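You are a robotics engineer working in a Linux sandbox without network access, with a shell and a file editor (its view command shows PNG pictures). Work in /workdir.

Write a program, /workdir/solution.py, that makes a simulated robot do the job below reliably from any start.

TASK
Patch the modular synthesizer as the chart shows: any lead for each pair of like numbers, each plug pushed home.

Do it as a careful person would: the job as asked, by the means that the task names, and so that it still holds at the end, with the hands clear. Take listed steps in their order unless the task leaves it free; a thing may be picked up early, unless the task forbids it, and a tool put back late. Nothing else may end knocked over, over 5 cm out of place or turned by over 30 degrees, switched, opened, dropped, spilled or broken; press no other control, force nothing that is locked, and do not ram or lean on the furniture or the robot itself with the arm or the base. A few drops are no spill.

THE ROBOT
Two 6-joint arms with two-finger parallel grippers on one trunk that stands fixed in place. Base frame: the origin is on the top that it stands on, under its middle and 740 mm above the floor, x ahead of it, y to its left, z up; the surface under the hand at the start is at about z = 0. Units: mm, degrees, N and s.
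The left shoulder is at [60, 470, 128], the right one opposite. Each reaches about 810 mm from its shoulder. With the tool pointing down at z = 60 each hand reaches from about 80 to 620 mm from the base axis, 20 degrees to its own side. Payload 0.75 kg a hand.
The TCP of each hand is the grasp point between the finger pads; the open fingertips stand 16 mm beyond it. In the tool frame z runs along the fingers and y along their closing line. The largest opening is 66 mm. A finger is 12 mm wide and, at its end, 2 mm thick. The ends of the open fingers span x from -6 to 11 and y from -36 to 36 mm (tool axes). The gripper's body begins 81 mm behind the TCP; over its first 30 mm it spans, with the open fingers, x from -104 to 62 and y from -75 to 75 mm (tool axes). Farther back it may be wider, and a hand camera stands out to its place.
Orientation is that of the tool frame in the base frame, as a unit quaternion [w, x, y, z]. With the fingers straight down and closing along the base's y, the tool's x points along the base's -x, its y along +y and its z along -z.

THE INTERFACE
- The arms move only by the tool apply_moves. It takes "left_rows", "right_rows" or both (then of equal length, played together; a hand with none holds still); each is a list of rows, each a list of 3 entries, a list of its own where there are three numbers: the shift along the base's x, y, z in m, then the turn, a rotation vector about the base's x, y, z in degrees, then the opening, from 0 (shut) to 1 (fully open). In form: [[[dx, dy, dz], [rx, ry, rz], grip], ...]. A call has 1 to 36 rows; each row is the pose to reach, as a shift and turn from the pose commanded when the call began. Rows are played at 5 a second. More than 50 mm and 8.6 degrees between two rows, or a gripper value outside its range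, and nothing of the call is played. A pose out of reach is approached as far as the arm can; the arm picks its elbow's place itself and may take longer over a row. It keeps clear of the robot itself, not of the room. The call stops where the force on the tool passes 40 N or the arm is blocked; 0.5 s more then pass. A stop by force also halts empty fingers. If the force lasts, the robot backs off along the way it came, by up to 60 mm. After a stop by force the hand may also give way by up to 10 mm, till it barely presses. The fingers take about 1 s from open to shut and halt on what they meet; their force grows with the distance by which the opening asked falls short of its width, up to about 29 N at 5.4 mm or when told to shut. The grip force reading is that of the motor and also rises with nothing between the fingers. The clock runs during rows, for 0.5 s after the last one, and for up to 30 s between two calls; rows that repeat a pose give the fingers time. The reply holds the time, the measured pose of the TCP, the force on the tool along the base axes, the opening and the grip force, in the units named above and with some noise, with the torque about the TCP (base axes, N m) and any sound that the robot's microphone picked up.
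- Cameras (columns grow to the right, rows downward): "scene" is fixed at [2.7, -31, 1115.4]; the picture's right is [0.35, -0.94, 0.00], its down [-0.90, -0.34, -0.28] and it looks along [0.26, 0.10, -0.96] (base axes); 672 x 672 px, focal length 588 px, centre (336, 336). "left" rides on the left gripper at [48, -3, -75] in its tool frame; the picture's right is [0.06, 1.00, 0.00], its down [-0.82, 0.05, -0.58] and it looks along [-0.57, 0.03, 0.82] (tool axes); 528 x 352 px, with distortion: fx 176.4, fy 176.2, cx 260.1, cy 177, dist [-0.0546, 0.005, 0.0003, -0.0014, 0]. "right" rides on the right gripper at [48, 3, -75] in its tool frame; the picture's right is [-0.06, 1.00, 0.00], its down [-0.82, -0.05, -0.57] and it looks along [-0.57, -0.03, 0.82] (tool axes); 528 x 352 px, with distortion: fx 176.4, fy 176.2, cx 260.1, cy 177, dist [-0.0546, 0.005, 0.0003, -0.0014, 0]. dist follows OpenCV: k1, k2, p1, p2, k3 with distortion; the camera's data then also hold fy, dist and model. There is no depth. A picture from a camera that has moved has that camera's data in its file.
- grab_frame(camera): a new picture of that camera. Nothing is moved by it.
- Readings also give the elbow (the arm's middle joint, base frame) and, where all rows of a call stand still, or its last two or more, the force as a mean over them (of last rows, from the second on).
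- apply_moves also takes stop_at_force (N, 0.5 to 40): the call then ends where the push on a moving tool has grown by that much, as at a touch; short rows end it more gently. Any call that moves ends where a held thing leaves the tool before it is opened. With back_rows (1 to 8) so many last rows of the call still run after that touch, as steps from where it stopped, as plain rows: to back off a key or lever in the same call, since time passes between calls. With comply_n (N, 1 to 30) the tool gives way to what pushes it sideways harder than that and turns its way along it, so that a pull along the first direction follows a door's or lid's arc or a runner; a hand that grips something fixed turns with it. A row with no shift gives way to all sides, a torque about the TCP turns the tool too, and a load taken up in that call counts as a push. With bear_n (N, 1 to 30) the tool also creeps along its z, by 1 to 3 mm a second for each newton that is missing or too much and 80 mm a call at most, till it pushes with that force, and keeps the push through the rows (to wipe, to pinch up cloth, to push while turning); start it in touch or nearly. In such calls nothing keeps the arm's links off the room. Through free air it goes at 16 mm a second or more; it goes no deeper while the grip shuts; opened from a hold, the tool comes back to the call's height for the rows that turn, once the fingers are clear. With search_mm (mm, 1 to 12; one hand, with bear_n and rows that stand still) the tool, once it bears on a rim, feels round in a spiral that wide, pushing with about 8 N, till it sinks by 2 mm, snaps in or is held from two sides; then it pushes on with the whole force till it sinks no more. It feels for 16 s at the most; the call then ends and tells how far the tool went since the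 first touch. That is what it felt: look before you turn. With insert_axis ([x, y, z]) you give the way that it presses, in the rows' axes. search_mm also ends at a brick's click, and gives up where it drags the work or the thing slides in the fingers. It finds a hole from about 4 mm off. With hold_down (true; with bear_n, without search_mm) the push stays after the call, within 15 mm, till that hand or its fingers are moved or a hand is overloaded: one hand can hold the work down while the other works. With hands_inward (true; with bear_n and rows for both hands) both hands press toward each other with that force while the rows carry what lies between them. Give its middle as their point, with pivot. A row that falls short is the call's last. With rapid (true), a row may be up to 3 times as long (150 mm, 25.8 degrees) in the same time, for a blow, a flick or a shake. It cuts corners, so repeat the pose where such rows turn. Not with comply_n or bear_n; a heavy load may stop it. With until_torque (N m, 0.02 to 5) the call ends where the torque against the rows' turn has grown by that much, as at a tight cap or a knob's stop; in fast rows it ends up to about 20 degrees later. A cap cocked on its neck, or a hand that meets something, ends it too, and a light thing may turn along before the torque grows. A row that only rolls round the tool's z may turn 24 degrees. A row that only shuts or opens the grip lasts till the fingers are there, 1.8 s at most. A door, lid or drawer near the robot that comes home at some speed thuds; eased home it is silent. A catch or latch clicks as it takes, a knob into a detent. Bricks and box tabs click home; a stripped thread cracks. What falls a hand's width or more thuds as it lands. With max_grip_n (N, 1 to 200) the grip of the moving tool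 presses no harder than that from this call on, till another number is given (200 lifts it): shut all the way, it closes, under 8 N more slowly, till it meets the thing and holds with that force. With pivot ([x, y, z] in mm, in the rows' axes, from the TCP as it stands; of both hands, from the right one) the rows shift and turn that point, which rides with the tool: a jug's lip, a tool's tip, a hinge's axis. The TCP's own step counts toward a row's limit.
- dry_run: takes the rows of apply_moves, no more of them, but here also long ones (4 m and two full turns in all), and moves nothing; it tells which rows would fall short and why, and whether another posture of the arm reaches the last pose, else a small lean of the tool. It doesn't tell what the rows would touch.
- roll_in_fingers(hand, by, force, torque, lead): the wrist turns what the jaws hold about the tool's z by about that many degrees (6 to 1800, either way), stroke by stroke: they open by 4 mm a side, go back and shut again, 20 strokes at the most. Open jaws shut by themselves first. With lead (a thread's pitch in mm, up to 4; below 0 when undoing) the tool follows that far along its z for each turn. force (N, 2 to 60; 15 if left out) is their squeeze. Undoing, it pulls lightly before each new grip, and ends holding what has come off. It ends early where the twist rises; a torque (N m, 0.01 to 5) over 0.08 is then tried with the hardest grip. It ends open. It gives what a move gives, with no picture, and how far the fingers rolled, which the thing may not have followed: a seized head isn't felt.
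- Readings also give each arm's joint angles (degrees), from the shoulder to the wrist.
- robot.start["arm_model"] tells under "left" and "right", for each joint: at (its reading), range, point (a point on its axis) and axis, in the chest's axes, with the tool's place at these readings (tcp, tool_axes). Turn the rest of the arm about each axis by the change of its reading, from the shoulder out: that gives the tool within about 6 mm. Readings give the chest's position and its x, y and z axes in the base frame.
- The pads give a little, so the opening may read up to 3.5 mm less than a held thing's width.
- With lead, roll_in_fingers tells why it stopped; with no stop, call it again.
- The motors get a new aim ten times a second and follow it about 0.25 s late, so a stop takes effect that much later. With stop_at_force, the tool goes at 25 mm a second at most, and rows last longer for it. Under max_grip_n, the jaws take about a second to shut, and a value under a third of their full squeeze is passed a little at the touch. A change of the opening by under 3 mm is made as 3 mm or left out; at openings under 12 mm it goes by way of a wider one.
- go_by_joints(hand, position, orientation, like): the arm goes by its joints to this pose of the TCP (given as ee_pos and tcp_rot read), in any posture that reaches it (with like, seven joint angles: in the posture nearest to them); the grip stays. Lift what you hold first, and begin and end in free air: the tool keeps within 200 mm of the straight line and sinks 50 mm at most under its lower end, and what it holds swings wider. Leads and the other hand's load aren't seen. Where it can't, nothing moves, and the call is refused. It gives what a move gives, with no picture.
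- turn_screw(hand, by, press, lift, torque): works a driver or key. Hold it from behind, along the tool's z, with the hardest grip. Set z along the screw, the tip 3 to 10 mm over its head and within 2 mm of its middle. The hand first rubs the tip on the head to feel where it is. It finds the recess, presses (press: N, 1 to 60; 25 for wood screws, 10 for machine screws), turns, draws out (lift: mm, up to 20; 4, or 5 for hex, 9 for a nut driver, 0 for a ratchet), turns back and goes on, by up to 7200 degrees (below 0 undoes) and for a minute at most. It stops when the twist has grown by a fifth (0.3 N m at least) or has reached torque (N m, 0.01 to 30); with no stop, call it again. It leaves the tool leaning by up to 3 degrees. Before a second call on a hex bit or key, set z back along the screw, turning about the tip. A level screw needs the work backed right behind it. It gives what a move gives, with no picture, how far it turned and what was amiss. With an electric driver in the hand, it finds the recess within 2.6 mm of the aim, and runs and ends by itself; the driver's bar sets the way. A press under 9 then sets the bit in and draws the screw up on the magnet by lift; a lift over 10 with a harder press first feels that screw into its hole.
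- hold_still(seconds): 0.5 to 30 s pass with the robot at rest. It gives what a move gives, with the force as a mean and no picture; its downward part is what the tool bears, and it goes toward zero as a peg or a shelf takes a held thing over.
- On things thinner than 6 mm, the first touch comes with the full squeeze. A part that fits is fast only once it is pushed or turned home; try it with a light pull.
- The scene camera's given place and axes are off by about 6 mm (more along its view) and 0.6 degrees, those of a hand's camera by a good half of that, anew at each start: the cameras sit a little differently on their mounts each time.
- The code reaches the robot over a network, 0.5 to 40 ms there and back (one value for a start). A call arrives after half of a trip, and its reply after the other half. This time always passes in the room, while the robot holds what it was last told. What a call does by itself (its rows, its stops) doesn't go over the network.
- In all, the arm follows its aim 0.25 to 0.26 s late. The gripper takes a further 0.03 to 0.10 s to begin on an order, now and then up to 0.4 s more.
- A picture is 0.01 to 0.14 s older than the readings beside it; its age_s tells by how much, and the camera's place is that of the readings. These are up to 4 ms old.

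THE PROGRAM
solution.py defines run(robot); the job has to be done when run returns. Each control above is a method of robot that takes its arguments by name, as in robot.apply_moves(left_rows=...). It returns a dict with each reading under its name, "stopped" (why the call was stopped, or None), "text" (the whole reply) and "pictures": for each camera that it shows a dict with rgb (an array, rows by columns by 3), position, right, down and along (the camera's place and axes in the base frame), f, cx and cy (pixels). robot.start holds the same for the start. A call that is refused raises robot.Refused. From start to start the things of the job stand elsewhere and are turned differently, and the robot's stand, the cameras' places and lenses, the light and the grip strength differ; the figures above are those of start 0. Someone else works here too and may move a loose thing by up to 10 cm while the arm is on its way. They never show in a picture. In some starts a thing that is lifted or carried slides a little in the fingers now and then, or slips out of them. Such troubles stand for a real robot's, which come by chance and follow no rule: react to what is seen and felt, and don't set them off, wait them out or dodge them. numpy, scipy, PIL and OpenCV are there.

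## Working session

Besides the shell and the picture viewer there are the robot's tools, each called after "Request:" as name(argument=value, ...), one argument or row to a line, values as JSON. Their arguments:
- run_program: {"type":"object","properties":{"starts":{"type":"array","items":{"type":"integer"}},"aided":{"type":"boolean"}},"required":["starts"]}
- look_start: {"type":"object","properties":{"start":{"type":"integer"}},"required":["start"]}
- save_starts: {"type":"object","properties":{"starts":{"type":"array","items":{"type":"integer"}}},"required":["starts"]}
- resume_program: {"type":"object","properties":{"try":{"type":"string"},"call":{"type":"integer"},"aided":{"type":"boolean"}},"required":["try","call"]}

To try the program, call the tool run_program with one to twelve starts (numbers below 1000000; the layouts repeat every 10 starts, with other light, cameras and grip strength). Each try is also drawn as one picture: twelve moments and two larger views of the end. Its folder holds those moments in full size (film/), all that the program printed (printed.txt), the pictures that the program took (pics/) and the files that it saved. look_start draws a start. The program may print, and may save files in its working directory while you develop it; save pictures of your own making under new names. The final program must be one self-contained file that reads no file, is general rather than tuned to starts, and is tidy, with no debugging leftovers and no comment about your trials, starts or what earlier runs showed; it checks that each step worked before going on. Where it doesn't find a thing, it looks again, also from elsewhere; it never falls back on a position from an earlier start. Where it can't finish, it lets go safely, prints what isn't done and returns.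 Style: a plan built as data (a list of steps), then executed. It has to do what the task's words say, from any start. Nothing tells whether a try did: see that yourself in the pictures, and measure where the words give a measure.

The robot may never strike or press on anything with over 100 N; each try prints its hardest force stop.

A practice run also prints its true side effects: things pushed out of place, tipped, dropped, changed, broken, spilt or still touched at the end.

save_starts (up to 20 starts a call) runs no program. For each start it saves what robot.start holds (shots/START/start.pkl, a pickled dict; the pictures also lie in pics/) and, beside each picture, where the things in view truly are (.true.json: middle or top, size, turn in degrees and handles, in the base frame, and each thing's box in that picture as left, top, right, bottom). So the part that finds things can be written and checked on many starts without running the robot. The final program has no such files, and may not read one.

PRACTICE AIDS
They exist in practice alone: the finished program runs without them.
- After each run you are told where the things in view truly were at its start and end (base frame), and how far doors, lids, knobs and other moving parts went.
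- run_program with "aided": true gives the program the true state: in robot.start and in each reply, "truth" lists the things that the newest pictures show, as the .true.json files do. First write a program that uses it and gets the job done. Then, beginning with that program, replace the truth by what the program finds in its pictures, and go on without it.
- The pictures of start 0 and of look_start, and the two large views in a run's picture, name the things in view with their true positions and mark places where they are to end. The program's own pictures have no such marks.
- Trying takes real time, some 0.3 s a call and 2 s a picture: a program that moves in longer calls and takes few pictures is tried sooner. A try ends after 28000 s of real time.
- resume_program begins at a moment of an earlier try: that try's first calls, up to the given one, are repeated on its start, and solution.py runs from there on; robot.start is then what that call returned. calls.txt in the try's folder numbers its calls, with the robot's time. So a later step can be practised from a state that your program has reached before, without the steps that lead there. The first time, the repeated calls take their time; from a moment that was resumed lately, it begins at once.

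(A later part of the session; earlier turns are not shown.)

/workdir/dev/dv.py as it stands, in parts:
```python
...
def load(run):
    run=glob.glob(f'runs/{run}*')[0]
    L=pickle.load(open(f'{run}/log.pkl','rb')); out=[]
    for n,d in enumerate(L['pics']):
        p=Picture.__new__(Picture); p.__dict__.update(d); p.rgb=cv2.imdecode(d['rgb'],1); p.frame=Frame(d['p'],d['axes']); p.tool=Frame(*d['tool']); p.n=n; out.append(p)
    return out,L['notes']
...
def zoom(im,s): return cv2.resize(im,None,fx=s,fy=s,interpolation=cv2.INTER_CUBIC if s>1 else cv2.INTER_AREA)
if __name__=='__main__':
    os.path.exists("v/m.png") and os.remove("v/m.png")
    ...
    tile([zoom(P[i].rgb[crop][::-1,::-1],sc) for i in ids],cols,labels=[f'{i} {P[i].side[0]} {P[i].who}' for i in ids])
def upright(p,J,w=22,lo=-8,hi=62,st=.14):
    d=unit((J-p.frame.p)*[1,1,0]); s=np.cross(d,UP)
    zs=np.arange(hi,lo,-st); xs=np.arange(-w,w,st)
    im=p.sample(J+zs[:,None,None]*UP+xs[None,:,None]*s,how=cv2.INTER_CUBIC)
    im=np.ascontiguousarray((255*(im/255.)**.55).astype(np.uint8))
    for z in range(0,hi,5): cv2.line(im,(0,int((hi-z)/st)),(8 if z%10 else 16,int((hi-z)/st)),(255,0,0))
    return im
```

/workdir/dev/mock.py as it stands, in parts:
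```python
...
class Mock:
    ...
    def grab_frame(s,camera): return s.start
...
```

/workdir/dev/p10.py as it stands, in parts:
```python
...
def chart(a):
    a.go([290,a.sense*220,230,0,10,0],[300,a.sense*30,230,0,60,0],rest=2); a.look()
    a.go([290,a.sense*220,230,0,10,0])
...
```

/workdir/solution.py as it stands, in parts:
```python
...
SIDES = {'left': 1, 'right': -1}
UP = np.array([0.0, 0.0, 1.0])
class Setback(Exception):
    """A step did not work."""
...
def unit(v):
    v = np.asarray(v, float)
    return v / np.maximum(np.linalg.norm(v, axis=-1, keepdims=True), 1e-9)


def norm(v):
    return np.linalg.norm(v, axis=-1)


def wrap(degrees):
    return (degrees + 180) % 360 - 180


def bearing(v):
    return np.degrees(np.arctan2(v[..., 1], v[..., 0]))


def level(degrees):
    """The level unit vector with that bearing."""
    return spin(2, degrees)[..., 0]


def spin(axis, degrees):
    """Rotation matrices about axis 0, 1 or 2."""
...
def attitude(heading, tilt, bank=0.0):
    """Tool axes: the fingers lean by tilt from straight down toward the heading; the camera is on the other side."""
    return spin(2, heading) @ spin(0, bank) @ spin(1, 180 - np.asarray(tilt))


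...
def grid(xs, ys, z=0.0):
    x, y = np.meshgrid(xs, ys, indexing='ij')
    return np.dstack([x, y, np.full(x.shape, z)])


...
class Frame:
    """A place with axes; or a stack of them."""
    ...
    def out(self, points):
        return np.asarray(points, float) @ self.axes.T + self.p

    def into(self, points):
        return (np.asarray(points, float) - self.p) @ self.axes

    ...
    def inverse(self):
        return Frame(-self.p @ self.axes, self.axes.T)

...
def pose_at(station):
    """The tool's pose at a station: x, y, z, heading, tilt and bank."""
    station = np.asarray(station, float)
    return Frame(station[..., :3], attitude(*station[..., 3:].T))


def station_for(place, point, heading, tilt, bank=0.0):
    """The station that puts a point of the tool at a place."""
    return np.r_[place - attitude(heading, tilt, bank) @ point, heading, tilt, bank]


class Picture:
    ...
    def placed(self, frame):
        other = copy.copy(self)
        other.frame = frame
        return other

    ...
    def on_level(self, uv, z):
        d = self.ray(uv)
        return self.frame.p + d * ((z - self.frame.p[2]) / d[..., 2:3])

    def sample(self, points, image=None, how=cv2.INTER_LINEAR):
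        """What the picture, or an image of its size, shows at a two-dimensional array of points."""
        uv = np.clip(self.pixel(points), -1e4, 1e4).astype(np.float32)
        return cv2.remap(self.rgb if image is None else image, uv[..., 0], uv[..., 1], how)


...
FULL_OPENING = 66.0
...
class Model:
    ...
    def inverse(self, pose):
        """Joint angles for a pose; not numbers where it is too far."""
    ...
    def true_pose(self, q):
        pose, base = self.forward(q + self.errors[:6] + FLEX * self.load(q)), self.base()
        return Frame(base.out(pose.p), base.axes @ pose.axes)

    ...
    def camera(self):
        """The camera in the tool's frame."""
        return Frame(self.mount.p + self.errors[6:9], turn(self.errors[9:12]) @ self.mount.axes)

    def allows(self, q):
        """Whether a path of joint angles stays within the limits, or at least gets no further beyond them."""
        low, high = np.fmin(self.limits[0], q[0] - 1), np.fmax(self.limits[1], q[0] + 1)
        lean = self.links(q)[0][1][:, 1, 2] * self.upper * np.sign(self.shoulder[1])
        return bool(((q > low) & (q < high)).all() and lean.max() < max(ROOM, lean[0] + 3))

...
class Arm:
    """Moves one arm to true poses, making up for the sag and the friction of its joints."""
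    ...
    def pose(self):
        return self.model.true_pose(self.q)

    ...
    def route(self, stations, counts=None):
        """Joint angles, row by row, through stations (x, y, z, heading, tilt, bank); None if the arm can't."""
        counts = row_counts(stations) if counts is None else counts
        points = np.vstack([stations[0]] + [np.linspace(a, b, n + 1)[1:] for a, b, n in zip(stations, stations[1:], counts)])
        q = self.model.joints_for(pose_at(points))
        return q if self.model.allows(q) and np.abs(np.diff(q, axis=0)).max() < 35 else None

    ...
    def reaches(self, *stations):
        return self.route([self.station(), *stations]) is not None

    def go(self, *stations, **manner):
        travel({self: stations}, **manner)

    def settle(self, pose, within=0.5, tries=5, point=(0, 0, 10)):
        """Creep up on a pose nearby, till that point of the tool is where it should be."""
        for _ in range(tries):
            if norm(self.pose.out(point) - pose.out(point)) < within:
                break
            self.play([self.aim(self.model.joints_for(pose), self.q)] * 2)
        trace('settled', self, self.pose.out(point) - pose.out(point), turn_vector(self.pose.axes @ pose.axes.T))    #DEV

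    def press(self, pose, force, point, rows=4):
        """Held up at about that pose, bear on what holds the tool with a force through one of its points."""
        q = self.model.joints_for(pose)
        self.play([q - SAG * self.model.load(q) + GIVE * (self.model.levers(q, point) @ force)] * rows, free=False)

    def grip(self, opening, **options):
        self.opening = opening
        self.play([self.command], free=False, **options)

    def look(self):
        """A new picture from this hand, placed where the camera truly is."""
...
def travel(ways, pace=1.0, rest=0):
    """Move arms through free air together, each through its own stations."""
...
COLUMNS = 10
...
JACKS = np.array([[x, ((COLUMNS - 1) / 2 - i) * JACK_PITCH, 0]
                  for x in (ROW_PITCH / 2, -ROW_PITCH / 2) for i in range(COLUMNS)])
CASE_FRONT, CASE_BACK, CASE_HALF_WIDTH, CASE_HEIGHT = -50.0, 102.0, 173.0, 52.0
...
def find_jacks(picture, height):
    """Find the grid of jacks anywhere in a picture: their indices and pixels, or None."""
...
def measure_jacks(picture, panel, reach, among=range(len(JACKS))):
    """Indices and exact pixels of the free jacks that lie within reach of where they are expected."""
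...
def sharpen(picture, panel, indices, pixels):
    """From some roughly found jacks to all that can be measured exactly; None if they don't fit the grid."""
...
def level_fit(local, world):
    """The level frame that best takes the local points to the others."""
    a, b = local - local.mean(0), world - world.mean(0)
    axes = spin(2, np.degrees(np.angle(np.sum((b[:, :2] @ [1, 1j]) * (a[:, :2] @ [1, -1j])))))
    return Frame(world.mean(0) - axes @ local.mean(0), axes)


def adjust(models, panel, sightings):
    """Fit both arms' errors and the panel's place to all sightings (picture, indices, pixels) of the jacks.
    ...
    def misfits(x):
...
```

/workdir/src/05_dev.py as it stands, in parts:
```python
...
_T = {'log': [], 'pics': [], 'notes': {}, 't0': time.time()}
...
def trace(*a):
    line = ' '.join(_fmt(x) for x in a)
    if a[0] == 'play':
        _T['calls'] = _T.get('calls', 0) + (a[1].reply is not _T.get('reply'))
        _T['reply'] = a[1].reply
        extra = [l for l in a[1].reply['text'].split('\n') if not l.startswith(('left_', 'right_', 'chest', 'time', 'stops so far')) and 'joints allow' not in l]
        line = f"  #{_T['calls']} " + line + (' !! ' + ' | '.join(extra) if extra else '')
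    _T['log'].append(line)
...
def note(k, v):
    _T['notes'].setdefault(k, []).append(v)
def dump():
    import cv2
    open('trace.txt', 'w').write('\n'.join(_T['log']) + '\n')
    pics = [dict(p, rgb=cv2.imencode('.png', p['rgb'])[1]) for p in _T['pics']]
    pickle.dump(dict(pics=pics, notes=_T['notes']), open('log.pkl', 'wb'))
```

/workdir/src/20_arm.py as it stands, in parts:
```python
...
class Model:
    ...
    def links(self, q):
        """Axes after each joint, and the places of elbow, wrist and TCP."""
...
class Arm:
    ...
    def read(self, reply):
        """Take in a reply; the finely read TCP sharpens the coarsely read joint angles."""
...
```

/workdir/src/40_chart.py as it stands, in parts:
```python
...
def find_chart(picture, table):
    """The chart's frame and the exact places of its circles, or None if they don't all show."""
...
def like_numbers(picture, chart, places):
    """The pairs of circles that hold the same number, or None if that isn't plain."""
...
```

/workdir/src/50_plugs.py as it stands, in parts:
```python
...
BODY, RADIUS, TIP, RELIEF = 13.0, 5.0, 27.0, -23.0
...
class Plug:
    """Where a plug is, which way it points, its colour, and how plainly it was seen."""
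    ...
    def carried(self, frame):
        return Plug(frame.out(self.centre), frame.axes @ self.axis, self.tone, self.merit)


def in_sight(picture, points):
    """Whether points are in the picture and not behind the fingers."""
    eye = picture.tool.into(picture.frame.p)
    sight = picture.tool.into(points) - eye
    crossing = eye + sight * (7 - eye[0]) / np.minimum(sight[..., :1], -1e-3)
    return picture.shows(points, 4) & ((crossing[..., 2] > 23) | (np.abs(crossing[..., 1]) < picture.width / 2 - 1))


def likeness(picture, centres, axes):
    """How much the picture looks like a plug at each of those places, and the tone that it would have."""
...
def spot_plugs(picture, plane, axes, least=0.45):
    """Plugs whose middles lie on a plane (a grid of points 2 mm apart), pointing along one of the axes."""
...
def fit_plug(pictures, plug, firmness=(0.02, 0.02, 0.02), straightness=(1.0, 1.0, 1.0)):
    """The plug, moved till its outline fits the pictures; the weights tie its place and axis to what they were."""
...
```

View /workdir/v/m.png

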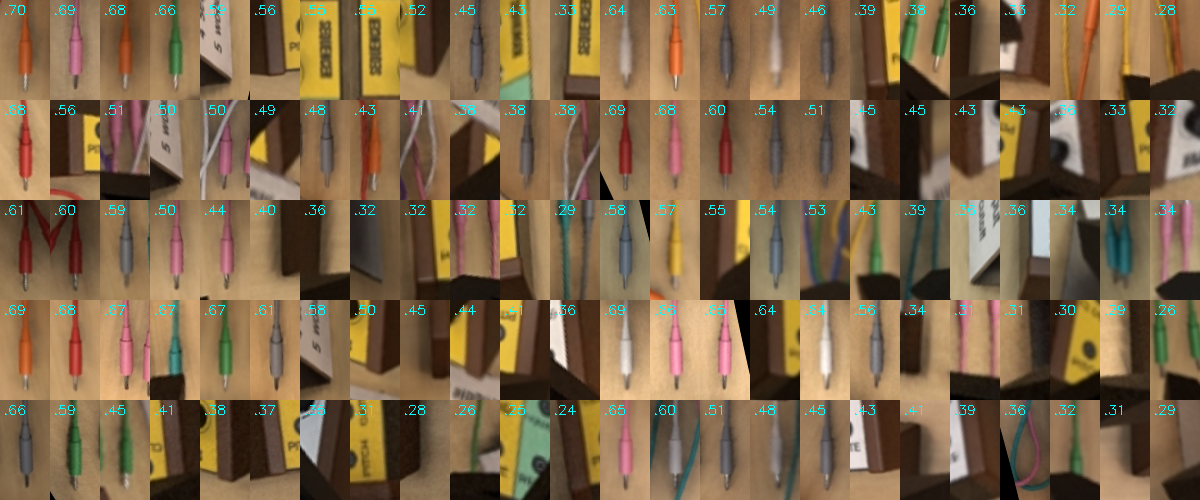

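```bash
cd /workdir && cat >> src/50_plugs.py <<'E'


def lying_plugs(picture, plane, least):
    """The plugs that lie level on a plane, the plainest first."""
    spotted = spot_plugs(picture, plane, level(np.arange(0, 360, 12.0)), 0.6 * least)[:14]
    plugs = [fit_plug([picture], plug, (0.02, 0.02, 10), (1, 1, 100)) for plug in spotted]
    plugs = [p for p in plugs if p.merit > least and in_sight(picture, np.array([p.at(TIP), p.at(RELIEF)])).all()]
    return sorted(plugs, key=lambda plug: -plug.merit)


def hanging_plug(pictures, near, tone):
    """The plug of about that tone which hangs near a place, from pictures taken side by side; or None."""
    first, best = pictures[0], None
    ahead = unit((near - first.frame.p) * [1, 1, 0])
    across = np.cross(UP, ahead)
    axes = unit(np.arange(-0.3, 0.31, 0.1)[:, None] * across - UP)
    upright = grid(np.arange(-90, 110.0, 2), np.arange(-100, 100.0, 2)) @ np.array([UP, across, ahead])
    for depth in (-35, 0, 45):
        for plug in spot_plugs(first, near + ahead * depth + upright, axes, 0.15)[:6]:
            centres = plug.centre + unit(plug.centre - first.frame.p) * np.arange(-50, 50.0, 1.5)[:, None]
            seen = [likeness(picture, centres, plug.axis) for picture in pictures]
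            merit = np.min([m * np.exp(-(norm((t - tone)[:, 1:]) / (0.4 + 0.5 * norm(tone[1:]))) ** 2) for m, t in seen], axis=0)
            if best is None or merit.max() > best.merit:
                best = Plug(centres[merit.argmax()], plug.axis, tone, merit.max())
    trace('hanging', best and best.merit, best and best.centre - near)    #DEV
    if best is None or best.merit < 0.1:
        return None
    return fit_plug(pictures, best, straightness=(8, 8, 8))


def follow_cord(picture, plug, count):
    """Points of the cord behind a lying plug, 5 mm apart, and its bearing at each."""
    points, ways = [plug.at(RELIEF) - 2 * UP], [bearing(-plug.axis)]
    bends = np.arange(-18, 19, 3.0)
    for _ in range(count):
        probes = points[-1] + level(ways[-1] + bends)[:, None] * np.arange(2, 15.0, 2)[:, None]
        miss = norm(picture.sample(probes, picture.tones) - plug.tone).mean(1)
        ways.append(ways[-1] + bends[np.argmin(miss * (1 + (bends / 40) ** 2))])
        points.append(points[-1] + 5 * level(ways[-1]))
    return np.array(points), ndi.uniform_filter1d(ways, 3)


def clutter(picture, place, way):
    """How much of the room that the fingers need on both sides of a place is taken up by other things."""
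    frame = Frame(place, spin(2, way))
    ground = np.median(picture.sample(frame.out(grid(np.arange(-30, 31, 3.0), np.arange(-30, 31, 3.0))), picture.tones), axis=(0, 1))
    room = picture.sample(frame.out(grid(np.arange(-8, 9.0), np.r_[-14:-7.0, 8:15.0])), picture.tones)
    return float((norm((room - ground)[..., 1:]) > 0.17).mean())
E
cat > src/60_room.py <<'E'


# ---------------------------------------------------------------- keeping clear

def box_points(low, high):
    """Points all over the faces of a box."""
    spans = [np.linspace(a, b, int((b - a) / 18) + 2) for a, b in zip(low, high)]
    points = np.array(list(itertools.product(*spans)))
    return points[((points == low) | (points == high)).any(1)]


# Fingers, rails, motor and the two camera brackets, in the tool's frame.
HAND = np.vstack([box_points((-4, -16, -2), (9, 16, 10)), box_points((-9, -38, -30), (12, 38, -20)),
                  box_points((-14, -62, -65), (14, 62, -45)), box_points((-30, -75, -115), (30, 75, -78)),
                  box_points((-35, -35, -235), (35, 35, -115)), box_points((-104, -26, -135), (-30, 26, -90)),
                  box_points((30, -15, -95), (63, 15, -62))])


def off_case(panel, points):
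    """How far points are, at least, from the synthesizer with its knobs."""
    x, y, z = np.moveaxis(panel.into(points), -1, 0)
    return np.max([x - CASE_BACK, CASE_FRONT - x, np.abs(y) - CASE_HALF_WIDTH, z - np.where(x > 45, 18, 4)], axis=0)


def off_chart(chart, points):
    """How far points are, at least, from the chart with its stand."""
    x, y, z = np.moveaxis(chart.into(points), -1, 0)
    return np.max([x - CHART_LENGTH, np.abs(y) - CHART_HALF_WIDTH, z], axis=0)


def off_robot(points):
    """How far points of the table are from the feet of the robot's pole and arms."""
    x, y = points[..., 0], np.abs(points[..., 1])
    return np.minimum(np.hypot(x, y) - 60, np.maximum(x - 165, 360 - y))
E
cat > src/70_job.py <<'E'


# ---------------------------------------------------------------- the job

PINCH = np.array([2.7, 0, 11.5])     # the point of the tool that takes a lying plug
HOLD = np.array([2.7, 0, 7.0])       # the point of the tool that takes a hanging plug ...
HOLD_ALONG = -5.0                    # ... and the place on the plug that it takes
HOLD_TILT = 50.0                     # the tool's tilt when it holds a plug upright
HANG = 290.0                         # how far one plug hangs under the other

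# Stations for the left arm; the right arm has them mirrored.
PARK = (260, 300, 230, 0, 0)
TABLE_VIEWS = [(160, 220, 160, -10, 0), (270, 300, 160, -10, 0), (360, 340, 160, -10, 10),
               (450, 380, 160, -10, 20), (520, 400, 150, -10, 25)]
SEARCH_VIEWS = [(290, 60, 165, 0, -10), (320, 0, 200, 0, -10), (240, 20, 180, 0, -5), (280, 130, 190, 0, -10)]
PANEL_VIEWS = [(70, 110, 70, 0, -25), (20, 60, 60, -30, 0), (0, 20, 90, -80, 5), (20, 40, 75, -50, 45),
               (20, 110, 75, -25, 45), (0, -40, 50, 0, 50), (0, 90, 100, -70, 30), (20, 120, 130, 0, 0),
               (20, 150, 90, 50, -30), (0, 150, 80, 90, -40), (0, 170, 140, 80, -20)]
CHART_VIEWS = [(350, 0, 255, 0, 65), (300, 40, 260, 0, 68), (380, -30, 250, -5, 65), (260, 0, 270, 0, 65)]


def mirrored(arm, view):
    x, y, z, heading, tilt = view
    return np.array([x, arm.sense * y, z, arm.sense * heading, tilt, 0.0])


class Job:
    """What is known of the desk, and the things that the robot can do there."""

    def __init__(self, robot):
        self.robot = robot
        self.arms = {side: Arm(robot, side) for side in SIDES}
        self.panel = self.chart = None
        self.sightings, self.pairs, self.seated = [], [], set()
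        self.held = {}          # for each arm, the plug that it holds upright, in the tool's frame
        self.tone = None        # of the lead in hand
        self.views = [(arm, view) for view in TABLE_VIEWS for arm in self.arms.values()]

    def other(self, arm):
        return next(a for a in self.arms.values() if a is not arm)

    @property
    def table(self):
        return self.panel.p[2] - CASE_HEIGHT

    def off_things(self, points):
        return np.minimum(off_case(self.panel, points), off_chart(self.chart, points))

    def room_along(self, arm, stations):
        """The least room between the hand and the things on the desk, on its way through stations."""
        q = arm.route(stations)
        if q is None:
            return -np.inf
        poses = arm.model.true_pose(q[1:])
        return self.off_things(poses.p[:, None] + HAND @ np.swapaxes(poses.axes, 1, 2)).min()

    # ------------------------------------------------------------ looking round

    def park(self):
        travel({arm: [mirrored(arm, PARK)] for arm in self.arms.values()})

    def sight_jacks(self, picture, found):
        """Add a sighting of the jacks, and fit the arms and the panel anew."""
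        found = found and sharpen(picture, self.panel or level_fit(JACKS[found[0]], picture.on_level(found[1], 48)), *found)
        if not found:
            return False
        self.sightings.append((picture, *found))
        self.panel, misfits = adjust({side: arm.model for side, arm in self.arms.items()},
                                     self.panel or level_fit(JACKS[found[0]], picture.on_level(found[1], 48)), self.sightings)
        trace('calib', len(found[0]), misfits.max(), self.panel.p)    #DEV
        return True

    def get_bearings(self, side):
        """Find the synthesizer, and learn from views of its jacks where this hand truly is."""
        arm = self.arms[side]
        for view in SEARCH_VIEWS:
            arm.go(mirrored(arm, view), rest=2)
            picture = arm.look()
            if self.sight_jacks(picture, find_jacks(picture, 48)):
                break
        else:
            raise Setback('the synthesizer is not to be seen')
        for view in PANEL_VIEWS:
            station = mirrored(arm, view)
            station[:3] = self.panel.out(station[:3])
            if arm.reaches(station):
                arm.go(station, rest=2)
                picture = arm.look()
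                self.sight_jacks(picture, measure_jacks(picture, self.panel, 12))
        arm.go(mirrored(arm, PARK))

    def read_chart(self):
        for view, arm in itertools.product(CHART_VIEWS, self.arms.values()):
            arm.go(mirrored(arm, (290, 200, 240, 0, 15)), mirrored(arm, view), rest=2)
            picture = arm.look()
            arm.go(mirrored(arm, (290, 200, 240, 0, 15)), mirrored(arm, PARK))
            found = find_chart(picture, self.table)
            pairs = found and like_numbers(picture, *found)
            if pairs:
                self.chart = found[0]
                self.pairs = sorted(pairs, key=lambda p: (sum(k >= COLUMNS for k in p), abs(JACKS[p[0], 1] - JACKS[p[1], 1])))
                return
        raise Setback('the chart cannot be read')

    # ------------------------------------------------------------ fetching a lead

    def plugs_on_table(self, picture, least):
        plane = grid(np.arange(-60, 200, 2.0), np.arange(-200, 200, 2.0), self.table + RADIUS) + picture.frame.p * [1, 1, 0]
        plugs = []
        for plug in lying_plugs(picture, plane, least):
            line_of_sight = np.linspace(plug.centre, picture.frame.p, 40)
            if self.off_things(line_of_sight).min() > 2 and off_robot(plug.centre) > 0:
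                plugs.append(plug)
        return plugs

    def grasps(self, picture, plug):
        """Ways to take a lying lead by that plug or by the cord behind it: cost, station, length of cord given away."""
        points, ways = follow_cord(picture, plug, 12)
        places = [(plug.centre, ways[0], 0)] + [(points[k], ways[k], 5 * k) for k in (4, 7, 10)]
        for place, way, along in places:
            cost = 4 * clutter(picture, place, way) + (0.4 + along / 200) * (along > 0) - plug.merit + place[0] / 400
            for skew, tilt, bank in itertools.product((0, -13, 13, -360, -347, 360, 347), (0, -15, -28, 15), (0, -8, 8, -16, 16)):
                lift = self.table + 4.5 + 0.07 * abs(tilt) + 0.2 * abs(bank)
                yield (cost + abs(wrap(skew)) / 60 + abs(tilt) / 150 + abs(bank) / 40,
                       station_for(np.r_[place[:2], lift], PINCH, way + skew, tilt, bank), along, plug)

    def way_down(self, arm, station):
        """Stations from where the hand is to just over a grasp; None if there is no room or no reach."""
        over = station - np.r_[40 * attitude(*station[3:])[:, 2], 0, 0, 0]
        if abs(arm.station(pose_at(station))[3] - station[3]) > 1 or self.room_along(arm, [over, over, station]) < 5:
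            return None
        here = arm.station()
        for way in ([np.r_[here[:3], station[3], 0, 0], np.r_[over[:2], 120, over[3:]], over],
                    [np.r_[here[:3], station[3], 0, 0], np.r_[here[:2], 70, over[3:]], over]):
            if self.room_along(arm, [here, *way, station]) > 5:
                return way
        return None

    def fetch(self):
        """Find a free lead and lift it by one end. Returns the arm and the length of cord given away."""
        for _ in range(len(self.views)):
            arm, view = self.views[0]
            self.other(arm).go(mirrored(self.other(arm), PARK))
            arm.go(mirrored(arm, view), rest=2)
            picture = arm.look()
            plugs = self.plugs_on_table(picture, 0.42)
            trace('plugs', *[np.r_[p.centre[:2], p.merit] for p in plugs])    #DEV
            for _, station, along, plug in sorted((g for p in plugs for g in self.grasps(picture, p)), key=lambda g: g[0]):
                way = self.way_down(arm, station)
                if way:
                    self.pick(arm, way, station, plug, along)
                    return arm, along
            self.views.append(self.views.pop(0))
        raise Setback('no free lead is to be seen')

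    def pick(self, arm, way, station, plug, along):
        trace('pick', station, along)    #DEV
        arm.go(*way, rest=2)
        now = fit_plug([arm.look()], plug, (0.02, 0.02, 10), (1, 1, 100))
        trace('refit', now.merit, now.centre - plug.centre)    #DEV
        if along == 0:
            if now.merit < 0.5 * plug.merit:
                arm.go(*way[::-1])
                raise Setback('the lead is no longer where it was')
            station[:3] += now.centre - plug.centre
        arm.grip(24)
        arm.go(station + np.r_[8 * UP, 0, 0, 0], station, pace=0.4, rest=1)
        arm.grip(0)
        arm.go(*way[::-1])
        if not 2 < arm.width < 11:
            raise Setback('the lead was missed')
        self.tone = plug.tone

    # ------------------------------------------------------------ a plug for each hand

    def hanging_place(self):
        """Where both hands can reach a hanging plug."""
        return np.array([165.0, 0.0, self.panel.p[2] + 110])

    def aloft(self, arm, drop):
        """The station from which the far plug of the lead in this hand hangs at the hanging place."""
        heading = -55 * arm.sense
        return station_for(self.hanging_place() + drop * UP - 35 * level(heading), HOLD, heading, 55)

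    def take_hanging(self, arm):
        """Take the hanging plug so that it can be put in upright."""
        heading, near = -50 * arm.sense, self.hanging_place()
        pictures = []
        for aside in (30, -30):
            arm.go(station_for(near + spin(2, heading) @ [-95, aside * arm.sense, 45], HOLD, heading, 70), rest=2)
            pictures.append(arm.look())
        plug = hanging_plug(pictures, near, self.tone)
        if plug is None:
            raise Setback('no plug is seen hanging')
        trace('fit', plug.merit, plug.centre, plug.axis)    #DEV
        for short in (40, 0):
            station = station_for(plug.at(HOLD_ALONG) - short * level(heading), HOLD, heading, HOLD_TILT)
            arm.go(station, pace=0.6, rest=2)
            pictures.append(arm.look())
            plug = fit_plug(pictures, plug, straightness=(8, 8, 8))
            trace('fit', plug.merit, plug.centre, plug.axis)    #DEV
        arm.settle(pose_at(station_for(plug.at(HOLD_ALONG), HOLD, heading, HOLD_TILT)), 1.2, 3)
        plug = plug.carried(arm.pose.inverse())
        arm.grip(0)
        if not 7.5 < arm.width < 11:
            raise Setback('the hanging plug was missed')
        self.held[arm] = Plug(plug.centre * [1, 0, 1], plug.axis * [1, 0, 1], plug.tone)
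        trace('taken', plug.centre, plug.axis, arm.width)    #DEV
        self.check_hold(arm, arm.look())

    def check_hold(self, arm, picture):
        """Measure anew how the plug sits in the fingers."""
        was = self.held[arm]
        plug = fit_plug([picture.placed(arm.model.camera())], was, (0.3, 0.02, 0.3), (30, 1, 30))
        trace('hold', plug.merit, plug.centre - was.centre, plug.axis - was.axis)    #DEV
        self.held[arm] = plug

    def share(self, first, along):
        """From a lead held anyhow in one hand, to one of its plugs upright in each."""
        second = self.other(first)
        first.go(mirrored(first, (300, 270, 320, -40, 0)), mirrored(first, (280, 230, 470, -50, 35)), self.aloft(first, HANG - along))
        second.go(mirrored(second, (200, 170, 220, -30, 20)))
        self.take_hanging(second)
        place = self.hanging_place()
        half_way = {arm: station_for(place + [0, 55 * arm.sense, HANG / 2], HOLD, -55 * arm.sense, 50) for arm in (first, second)}
        travel({first: [half_way[first], station_for(place + (along + 10) * UP, HOLD, -50 * first.sense, 65)],
                second: [half_way[second], self.aloft(second, HANG)]})
        first.look()    #DEV
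        first.grip(FULL_OPENING)
        self.take_hanging(first)
        travel({arm: [half_way[arm]] for arm in half_way})

    # ------------------------------------------------------------ plugging in

    def over_jack(self, arm, place, heading):
        """The station that holds this hand's plug upright with its tip at a place."""
        plug = self.held[arm]
        return station_for(place, plug.at(TIP), heading, np.degrees(np.arctan2(plug.axis[0], plug.axis[2])))

    def heading_for(self, arm, jack):
        """As square to the rows as the arm's reach allows."""
        place = self.panel.out(JACKS[jack])
        for skew in range(5, 60, 5):
            heading = bearing(self.panel.axes[:, 0]) - skew * arm.sense
            if arm.reaches(*[self.over_jack(arm, place + z * UP, heading) for z in (110, -20)]):
                return heading
        raise Setback('a jack is out of reach')

    def plug_in(self, arm, jack, heading):
        place = self.panel.out(JACKS[jack])
        arm.go(self.over_jack(arm, place + 14 * UP, heading), rest=2)
        picture = arm.look()
        self.check_hold(arm, picture)
        indices, pixels = measure_jacks(picture, self.panel, 5, [jack])
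        if len(indices):
            trace('jack', picture.on_level(pixels[0], place[2]) - place)    #DEV
            place = picture.on_level(pixels[0], place[2])
        tip = self.held[arm].at(TIP)
        for shift in ((0, 0), (2, 0), (-2, 0), (0, 2), (0, -2), (4, 0), (-4, 0)):
            aim = place + spin(2, heading) @ np.r_[shift, 0]
            arm.go(self.over_jack(arm, aim + 3 * UP, heading), rest=1)
            arm.settle(pose_at(self.over_jack(arm, aim + 3 * UP, heading)), 0.8, 3, tip)
            arm.look()    #DEV
            arm.go(self.over_jack(arm, aim - 1 * UP, heading), self.over_jack(arm, aim - 6 * UP, heading), rest=1)
            trace('peck', shift, (arm.pose.out(tip) - place) @ spin(2, heading), arm.force)    #DEV
            if arm.pose.out(tip)[2] < place[2] - 3.8:
                break
        else:
            raise Setback('the plug does not find its jack')
        axes, sideways = arm.pose.axes, np.zeros(3)
        for force in (12, 20, 26, 30, 33, 35, 35):
            arm.press(Frame(arm.pose.out(HOLD) - axes @ HOLD, axes), sideways - force * UP, self.held[arm].at(BODY))
            sideways += 0.5 * arm.force * [1, 1, 0]
            trace('push', force, (arm.pose.out(tip) - place) @ spin(2, heading), arm.force, arm.reply.get('heard'))    #DEV
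            if 'snap' in arm.reply.get('heard', ''):
                break
        arm.press(arm.pose, np.zeros(3), HOLD, rows=2)
        arm.grip(22)
        del self.held[arm]
        arm.go(arm.station() + np.r_[20 * UP - 25 * level(heading), 0, 0, 0], rest=1)
        picture = arm.look()
        plug = fit_plug([picture], Plug(place + 12 * UP, -UP), (1, 1, 0.02), (20, 20, 20))
        trace('seated', plug.merit, plug.centre - place)    #DEV
        self.seated.add(jack)

    def patch(self, pair):
        """Put the two plugs in hand into a pair of jacks, and lay the cord to the back."""
        ends = list(zip(self.arms.values(), sorted(pair, key=lambda k: -JACKS[k, 1])))
        (a, j), (b, k) = sorted(ends, key=lambda end: (end[1] >= COLUMNS, -end[0].sense * JACKS[end[1], 1]))
        heading = {a: self.heading_for(a, j), b: self.heading_for(b, k)}
        yaw = bearing(self.panel.axes[:, 0])
        wait = np.array([JACKS[k, 0], JACKS[j, 1] + b.sense * max(150, abs(JACKS[j, 1] - JACKS[k, 1])), 0])

        def at(arm, place, shift, way):
            return self.over_jack(arm, self.panel.out(place + shift), way)

        aside = yaw - 45 * b.sense
        travel({a: [at(a, JACKS[j], [60, 0, 150], yaw - 35 * a.sense), at(a, JACKS[j], [60, 0, 80], yaw - 30 * a.sense), at(a, JACKS[j], [0, 0, 60], heading[a])],
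                b: [at(b, wait, [60, 0, 150], aside), at(b, wait, [60, 0, 80], aside), at(b, wait, [40, 0, 65], aside)]})
        self.robot.grab_frame(camera='scene')    #DEV
        self.plug_in(a, j, heading[a])
        self.robot.grab_frame(camera='scene')    #DEV
        self.leave(a)
        b.go(at(b, JACKS[k], [40, 0, 65], heading[b] - 15 * b.sense), at(b, JACKS[k], [0, 0, 60], heading[b]))
        self.robot.grab_frame(camera='scene')    #DEV
        self.plug_in(b, k, heading[b])
        self.leave(b)
        self.robot.grab_frame(camera='scene')    #DEV

    def leave(self, arm):
        up = arm.station() + np.r_[90 * UP, 0, 0, 0]
        arm.go(up)
        arm.opening = FULL_OPENING
        arm.go(mirrored(arm, (250, 170, 230, 0, 15)), mirrored(arm, PARK))
E
cat > dev/p11.py <<'E'

def state(job):
    return dict(errors={s:a.model.errors.tolist() for s,a in job.arms.items()},panel=(job.panel.p.tolist(),job.panel.axes.tolist()),chart=(job.chart.p.tolist(),job.chart.axes.tolist()),pairs=job.pairs,seated=sorted(job.seated),call=_T['calls'])
def run(robot):
    try:
        job=Job(robot); job.park()
        for s in SIDES: job.get_bearings(s)
        job.read_chart(); note('state',state(job))
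        for pair in job.pairs[:4]:
            job.share(*job.fetch()); job.patch(pair); note('state',state(job))
    finally: dump()
E
cat src/05_dev.py src/[1-7]*.py dev/p11.py > solution.py; python3 -m pyflakes solution.py 2>&1 | head -5; python3 -c "import runpy; runpy.run_path('solution.py')"
```

```text
python3.13: No module named pyflakes
```

```bash
cd /workdir && cat > /tmp/r.py <<'E'
import sys,json; sys.path.insert(0,'dev')
from dv import *
class R: pass
r=R(); r.start=pickle.load(open(f'shots/0/start.pkl','rb')); job=Job(r); job.panel=Frame([233.19, 15.51, 52.97],spin(2,22.518))
a=job.arms['left']; place=job.hanging_place(); h=-50
hw=station_for(place + [0, 55, HANG / 2], HOLD, -55, 50)
views=[station_for(place + spin(2, h) @ [-95, aside, 45], HOLD, h, 70) for aside in (30,-30)]
S=[mirrored(a,PARK),mirrored(a,(290, 200, 240, 0, 15)),mirrored(a,CHART_VIEWS[0]),mirrored(a,(290, 200, 240, 0, 15)),mirrored(a, (300, 270, 320, -40, 0)), mirrored(a, (280, 230, 470, -50, 35)), job.aloft(a, HANG),hw,station_for(place + 10 * UP, HOLD, -50, 65),*views,station_for(place,HOLD,h,50),hw,mirrored(a,(200, 170, 220, -30, 20)),mirrored(a,(250, 170, 230, 0, 15))]
m=a.model
for s0,s in zip(S,S[1:]):
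    q=m.inverse(pose_at(s)); print(s.round(),q.round(),round(m.links(q)[0][1][1,2]*m.upper),a.route([s0,s]) is not None)
E
python3 /tmp/r.py
```

```text
[290. 200. 240.   0.  15.   0.] [ 57.  -7.  97. -13.  82.  57.] 30 True
[350.   0. 255.   0.  65.   0.] [ 77.  26.  70. -66.  76.  90.] -130 True
[290. 200. 240.   0.  15.   0.] [ 57.  -7.  97. -13.  82.  57.] 30 True
[300. 270. 320. -40.   0.   0.] [ 40.  -6.  80.   0. 107.  -0.] 22 True
[280. 230. 470. -50.  35.   0.] [ 46. -14.  62.   2.  97.  -3.] 52 True
[143.  32. 459. -55.  55.   0.] [ 92.  -4.  65. -31.  72.  34.] 20 True
[163.  58. 315. -55.  50.   0.] [ 87. -14. 102. -31.  51.  43.] 72 True
[162.   4. 178. -50.  65.   0.] [ 93.   3. 120. -90.  38. 112.] -16 True
[123.  96. 213. -50.  70.   0.] [104. -15. 136. -89.  50. 113.] 78 True
[ 77.  58. 213. -50.  70.   0.] [111.  -6. 126. -85.  56. 114.] 29 True
[163.   3. 170. -50.  50.   0.] [ 89.   3. 111. -55.  36.  77.] -19 True
[163.  58. 315. -55.  50.   0.] [ 87. -14. 102. -31.  51.  43.] 72 True
[200. 170. 220. -30.  20.   0.] [ 73. -15. 110. -14.  71.  46.] 77 True
[250. 170. 230.   0.  15.   0.] [ 65.  -6.  97. -14.  82.  66.] 27 True
```

```bash
cd /workdir && sed -i 's/for aside in (30, -30):/for aside in (60, 0):/; s/\[-95, aside \* arm.sense, 45\], HOLD, heading, 70)/[-75, aside * arm.sense, 35], HOLD, heading, 70)/' src/70_job.py && cat > mk.sh <<'E'
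#!/bin/bash
# mk.sh dev-main...
cd /workdir && cat src/05_dev.py src/[1-7]*.py "$@" > solution.py && python3 -c "import runpy; runpy.run_path('solution.py')"
E
chmod +x mk.sh; ./mk.sh dev/p11.py
```

```text
(no output)
```

Request:
run_program(
  starts=[0],
)

```text
start 0: the program crashed; ended at 99 s after 63 calls; force stops 0; side effects: wj red lead is still touched; picture: runs/017_start0/film.png
truly, at the start (base frame, mm): red patch lead middle [206.0, 391.0, 4.0]; red plug middle [173.0, 282.0, 5.0], turned 168.0 degrees; red plug middle [206.0, 285.0, 5.0], turned 167.0 degrees; orange patch lead middle [245.0, 397.0, 2.0]; orange plug middle [247.0, 290.0, 5.0], turned 39.0 degrees; orange plug middle [277.0, 289.0, 5.0], turned -178.0 degrees; yellow patch lead middle [315.0, 416.0, 2.0]; yellow plug middle [311.0, 306.0, 5.0], turned 21.0 degrees; yellow plug middle [343.0, 310.0, 5.0], turned 36.0 degrees; green patch lead middle [374.0, 411.0, 2.0]; green plug middle [371.0, 301.0, 5.0], turned 160.0 degrees; green plug middle [404.0, 305.0, 5.0], turned 172.0 degrees; blue patch lead middle [512.0, 447.0, 2.0]; blue plug middle [474.0, 344.0, 5.0], turned 74.0 degrees; blue plug middle [507.0, 337.0, 5.0], turned 14.0 degrees; purple patch lead middle [209.0, -331.0, 2.0]
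truly, at the end (base frame, mm): red patch lead middle [188.0, -14.0, 333.0]; red plug middle [144.0, 22.0, 443.0], turned 113.0 degrees; red plug middle [189.0, -18.0, 142.0], turned -56.0 degrees; orange patch lead middle [245.0, 397.0, 2.0]; orange plug middle [247.0, 290.0, 5.0], turned 150.0 degrees; orange plug middle [277.0, 289.0, 5.0], turned 156.0 degrees; yellow patch lead middle [315.0, 416.0, 2.0]; yellow plug middle [311.0, 306.0, 5.0], turned 21.0 degrees; yellow plug middle [343.0, 310.0, 5.0], turned 36.0 degrees; green patch lead middle [374.0, 411.0, 2.0]; green plug middle [371.0, 301.0, 5.0], turned 160.0 degrees; green plug middle [404.0, 305.0, 5.0], turned 172.0 degrees; blue patch lead middle [512.0, 447.0, 2.0]; blue plug middle [474.0, 344.0, 5.0], turned 74.0 degrees; blue plug middle [507.0, 337.0, 5.0], turned 14.0 degrees; purple patch lead middle [209.0, -331.0, 2.0]
Traceback (most recent call last):
  File "solution.py", line 1169, in run
    job.share(*job.fetch()); job.patch(pair); note('state',state(job))
    ~~~~~~~~~^^^^^^^^^^^^^^
  File "solution.py", line 1068, in share
    self.take_hanging(second)
    ~~~~~~~~~~~~~~~~~^^^^^^^^
  File "solution.py", line 1035, in take_hanging
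    arm.go(station_for(near + spin(2, heading) @ [-75, aside * arm.sense, 35], HOLD, heading, 70), rest=2)
    ~~~~~~^^^^^^^^^^^^^^^^^^^^^^^^^^^^^^^^^^^^^^^^^^^^^^^^^^^^^^^^^^^^^^^^^^^^^^^^^^^^^^^^^^^^^^^^^^^^^^^^
  File "solution.py", line 382, in go
    travel({self: stations}, **manner)
    ~~~~~~^^^^^^^^^^^^^^^^^^^^^^^^^^^^
  File "solution.py", line 428, in travel
    raise Setback(f'the {arm.side} arm does not reach')
<run_path>.Setback: the right arm does not reach
```

```bash
cd /workdir && grep -vE '^calib|^  #[0-9]+ (pic|play [^!]*$)' runs/017_start0/trace.txt | cut -c1-260 | head -70
```

```text
glyphs 0.98 0.03
plugs [173.13, 286.21, 0.82] [206.79, 288.99, 0.8]
pick [173.68, 288.85, 16.42, 78.22, 0.0, 0.0] 0
refit 0.74 [0.3, 0.13, 0.0]
no route right [[200.72, -169.01, 217.56, 29.9, 19.56, -0.24], [159.12, -100.35, 202.35, 50.0, 70.0, 0.0]]
```

```bash
cd /workdir && python3 - <<'E'
s=open('src/70_job.py').read()
s=s.replace('''    def hanging_place(self):
        """Where both hands can reach a hanging plug."""
        return np.array([165.0, 0.0, self.panel.p[2] + 110])''','''    def hanging_place(self, arm):
        """Where this hand takes a hanging plug."""
        return np.array([190.0, -20.0 * arm.sense, self.panel.p[2] + 115])''')
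s=s.replace("self.hanging_place() + drop * UP - 35 * level(heading)","self.hanging_place(self.other(arm)) + drop * UP - 45 * level(heading)")
s=s.replace("heading, near = -50 * arm.sense, self.hanging_place()","heading, near = -45 * arm.sense, self.hanging_place(arm)")
s=s.replace("for aside in (60, 0):","for aside in (40, -20):")
s=s.replace("self.aloft(first, HANG - along)","self.aloft(first, HANG + 20 - along)")
s=s.replace("""        place = self.hanging_place()
        half_way = {arm: station_for(place + [0, 55 * arm.sense, HANG / 2], HOLD, -55 * arm.sense, 50) for arm in (first, second)}
        travel({first: [half_way[first], station_for(place + (along + 10) * UP, HOLD, -50 * first.sense, 65)],""","""        half_way = {arm: mirrored(arm, (190, 58, 315, -50, 50)) for arm in (first, second)}
        travel({first: [half_way[first], station_for(self.hanging_place(first) + (along + 15) * UP, HOLD, -45 * first.sense, 65)],""")
open('src/70_job.py','w').write(s)
E
sed -i 's/job.hanging_place(); h=-50/job.hanging_place(a); h=-45/; s/^hw=.*/hw=mirrored(a,(190,58,315,-50,50))/; s/\[-95, aside, 45\]/[-75,aside,35]/; s/(30,-30)/(40,-20)/' /tmp/r.py; python3 /tmp/r.py | tail -9; ./mk.sh dev/p11.py
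cat > tr.sh <<'E'
#!/bin/bash
grep -vE '^calib|^  #[0-9]+ (pic|play [^!]*$)' /workdir/runs/$1*/trace.txt | cut -c1-${2:-240}
E
chmod +x tr.sh
python3 - <<'E'
s=open('/workdir/dev/p11.py').read()
s=s.replace("    finally: dump()","    except Setback as e: trace('SETBACK',e); print(e)\n    finally: dump()")
open('/workdir/dev/p11.py','w').write(s)
E
./mk.sh dev/p11.py
```

```text
[162.  60. 464. -55.  55.   0.] [ 88.  -9.  70. -28.  71.  31.] 47 True
[190.  58. 315. -50.  50.   0.] [ 84. -12. 100. -33.  52.  45.] 63 True
[187. -16. 183. -50.  65.   0.] [ 88.   6. 115. -90.  34. 108.] -31 True
[161.  65. 208. -45.  70.   0.] [ 97.  -8. 129. -91.  47. 115.] 41 True
[119.  23. 208. -45.  70.   0.] [103.   1. 119. -87.  53. 113.] -4 True
[187. -17. 175. -45.  50.   0.] [ 87.   8. 104. -53.  40.  76.] -44 True
[190.  58. 315. -50.  50.   0.] [ 84. -12. 100. -33.  52.  45.] 63 True
[200. 170. 220. -30.  20.   0.] [ 73. -15. 110. -14.  71.  46.] 77 True
[250. 170. 230.   0.  15.   0.] [ 65.  -6.  97. -14.  82.  66.] 27 True
```

Request:
run_program(
  starts=[0],
)

```text
start 0: the program ran to its end; ended at 111 s after 75 calls; force stops 0; side effects: wj red lead is still touched; wj red lead is still touched; picture: runs/018_start0/film.png
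truly, at the start (base frame, mm): red patch lead middle [206.0, 391.0, 4.0]; red plug middle [173.0, 282.0, 5.0], turned 168.0 degrees; red plug middle [206.0, 285.0, 5.0], turned 167.0 degrees; orange patch lead middle [245.0, 397.0, 2.0]; orange plug middle [247.0, 290.0, 5.0], turned 39.0 degrees; orange plug middle [277.0, 289.0, 5.0], turned -178.0 degrees; yellow patch lead middle [315.0, 416.0, 2.0]; yellow plug middle [311.0, 306.0, 5.0], turned 21.0 degrees; yellow plug middle [343.0, 310.0, 5.0], turned 36.0 degrees; green patch lead middle [374.0, 411.0, 2.0]; green plug middle [371.0, 301.0, 5.0], turned 160.0 degrees; green plug middle [404.0, 305.0, 5.0], turned 172.0 degrees; blue patch lead middle [512.0, 447.0, 2.0]; blue plug middle [474.0, 344.0, 5.0], turned 74.0 degrees; blue plug middle [507.0, 337.0, 5.0], turned 14.0 degrees; purple patch lead middle [209.0, -331.0, 2.0]
truly, at the end (base frame, mm): red patch lead middle [207.0, 16.0, 358.0]; red plug middle [163.0, 49.0, 470.0], turned 113.0 degrees; red plug middle [209.0, 13.0, 167.0], turned -56.0 degrees; orange patch lead middle [245.0, 397.0, 2.0]; orange plug middle [247.0, 290.0, 5.0], turned 149.0 degrees; orange plug middle [277.0, 289.0, 5.0], turned 152.0 degrees; yellow patch lead middle [315.0, 416.0, 2.0]; yellow plug middle [311.0, 306.0, 5.0], turned 21.0 degrees; yellow plug middle [343.0, 310.0, 5.0], turned 36.0 degrees; green patch lead middle [374.0, 411.0, 2.0]; green plug middle [371.0, 301.0, 5.0], turned 160.0 degrees; green plug middle [404.0, 305.0, 5.0], turned 172.0 degrees; blue patch lead middle [512.0, 447.0, 2.0]; blue plug middle [474.0, 344.0, 5.0], turned 74.0 degrees; blue plug middle [507.0, 337.0, 5.0], turned 14.0 degrees; purple patch lead middle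 [209.0, -331.0, 2.0]
the hanging plug was missed
```

```bash
cd /workdir && ./tr.sh 018 | head -70
```

```text
glyphs 0.97 0.04
plugs [173.74, 286.01, 0.82] [207.48, 288.69, 0.79]
pick [174.31, 288.65, 16.4, 77.88, 0.0, 0.0] 0
refit 0.75 [0.03, 0.35, 0.0]
hanging 0.11 [-7.35, 63.08, -49.22]
fit 0.06 [187.36, 91.85, 115.57] [0.12, -0.06, -0.99]
fit 0.02 [190.08, 94.86, 113.82] [0.23, 0.1, -0.97]
fit 0.02 [191.12, 95.21, 113.53] [0.26, 0.11, -0.96]
settled right t=109.7 at [188.2, 91.5, 125.6, 44.9, 50.0, -0.1] F [0.3, 0.0, -1.7] w 65.9 [0.97, -0.61, 0.66] [-0.11, -0.05, -0.08]
SETBACK the hanging plug was missed
```

```bash
cd /workdir && python3 - <<'E'
s=open('dev/dv.py').read()
i=s.index("def upright"); j=s.index("if __name__")
open('dev/dv.py','w').write(s[:j]+s[i:]+s[j:i])
E
python3 dev/dv.py 018 f 2 1 take_hanging
```

```text
(no output)
```

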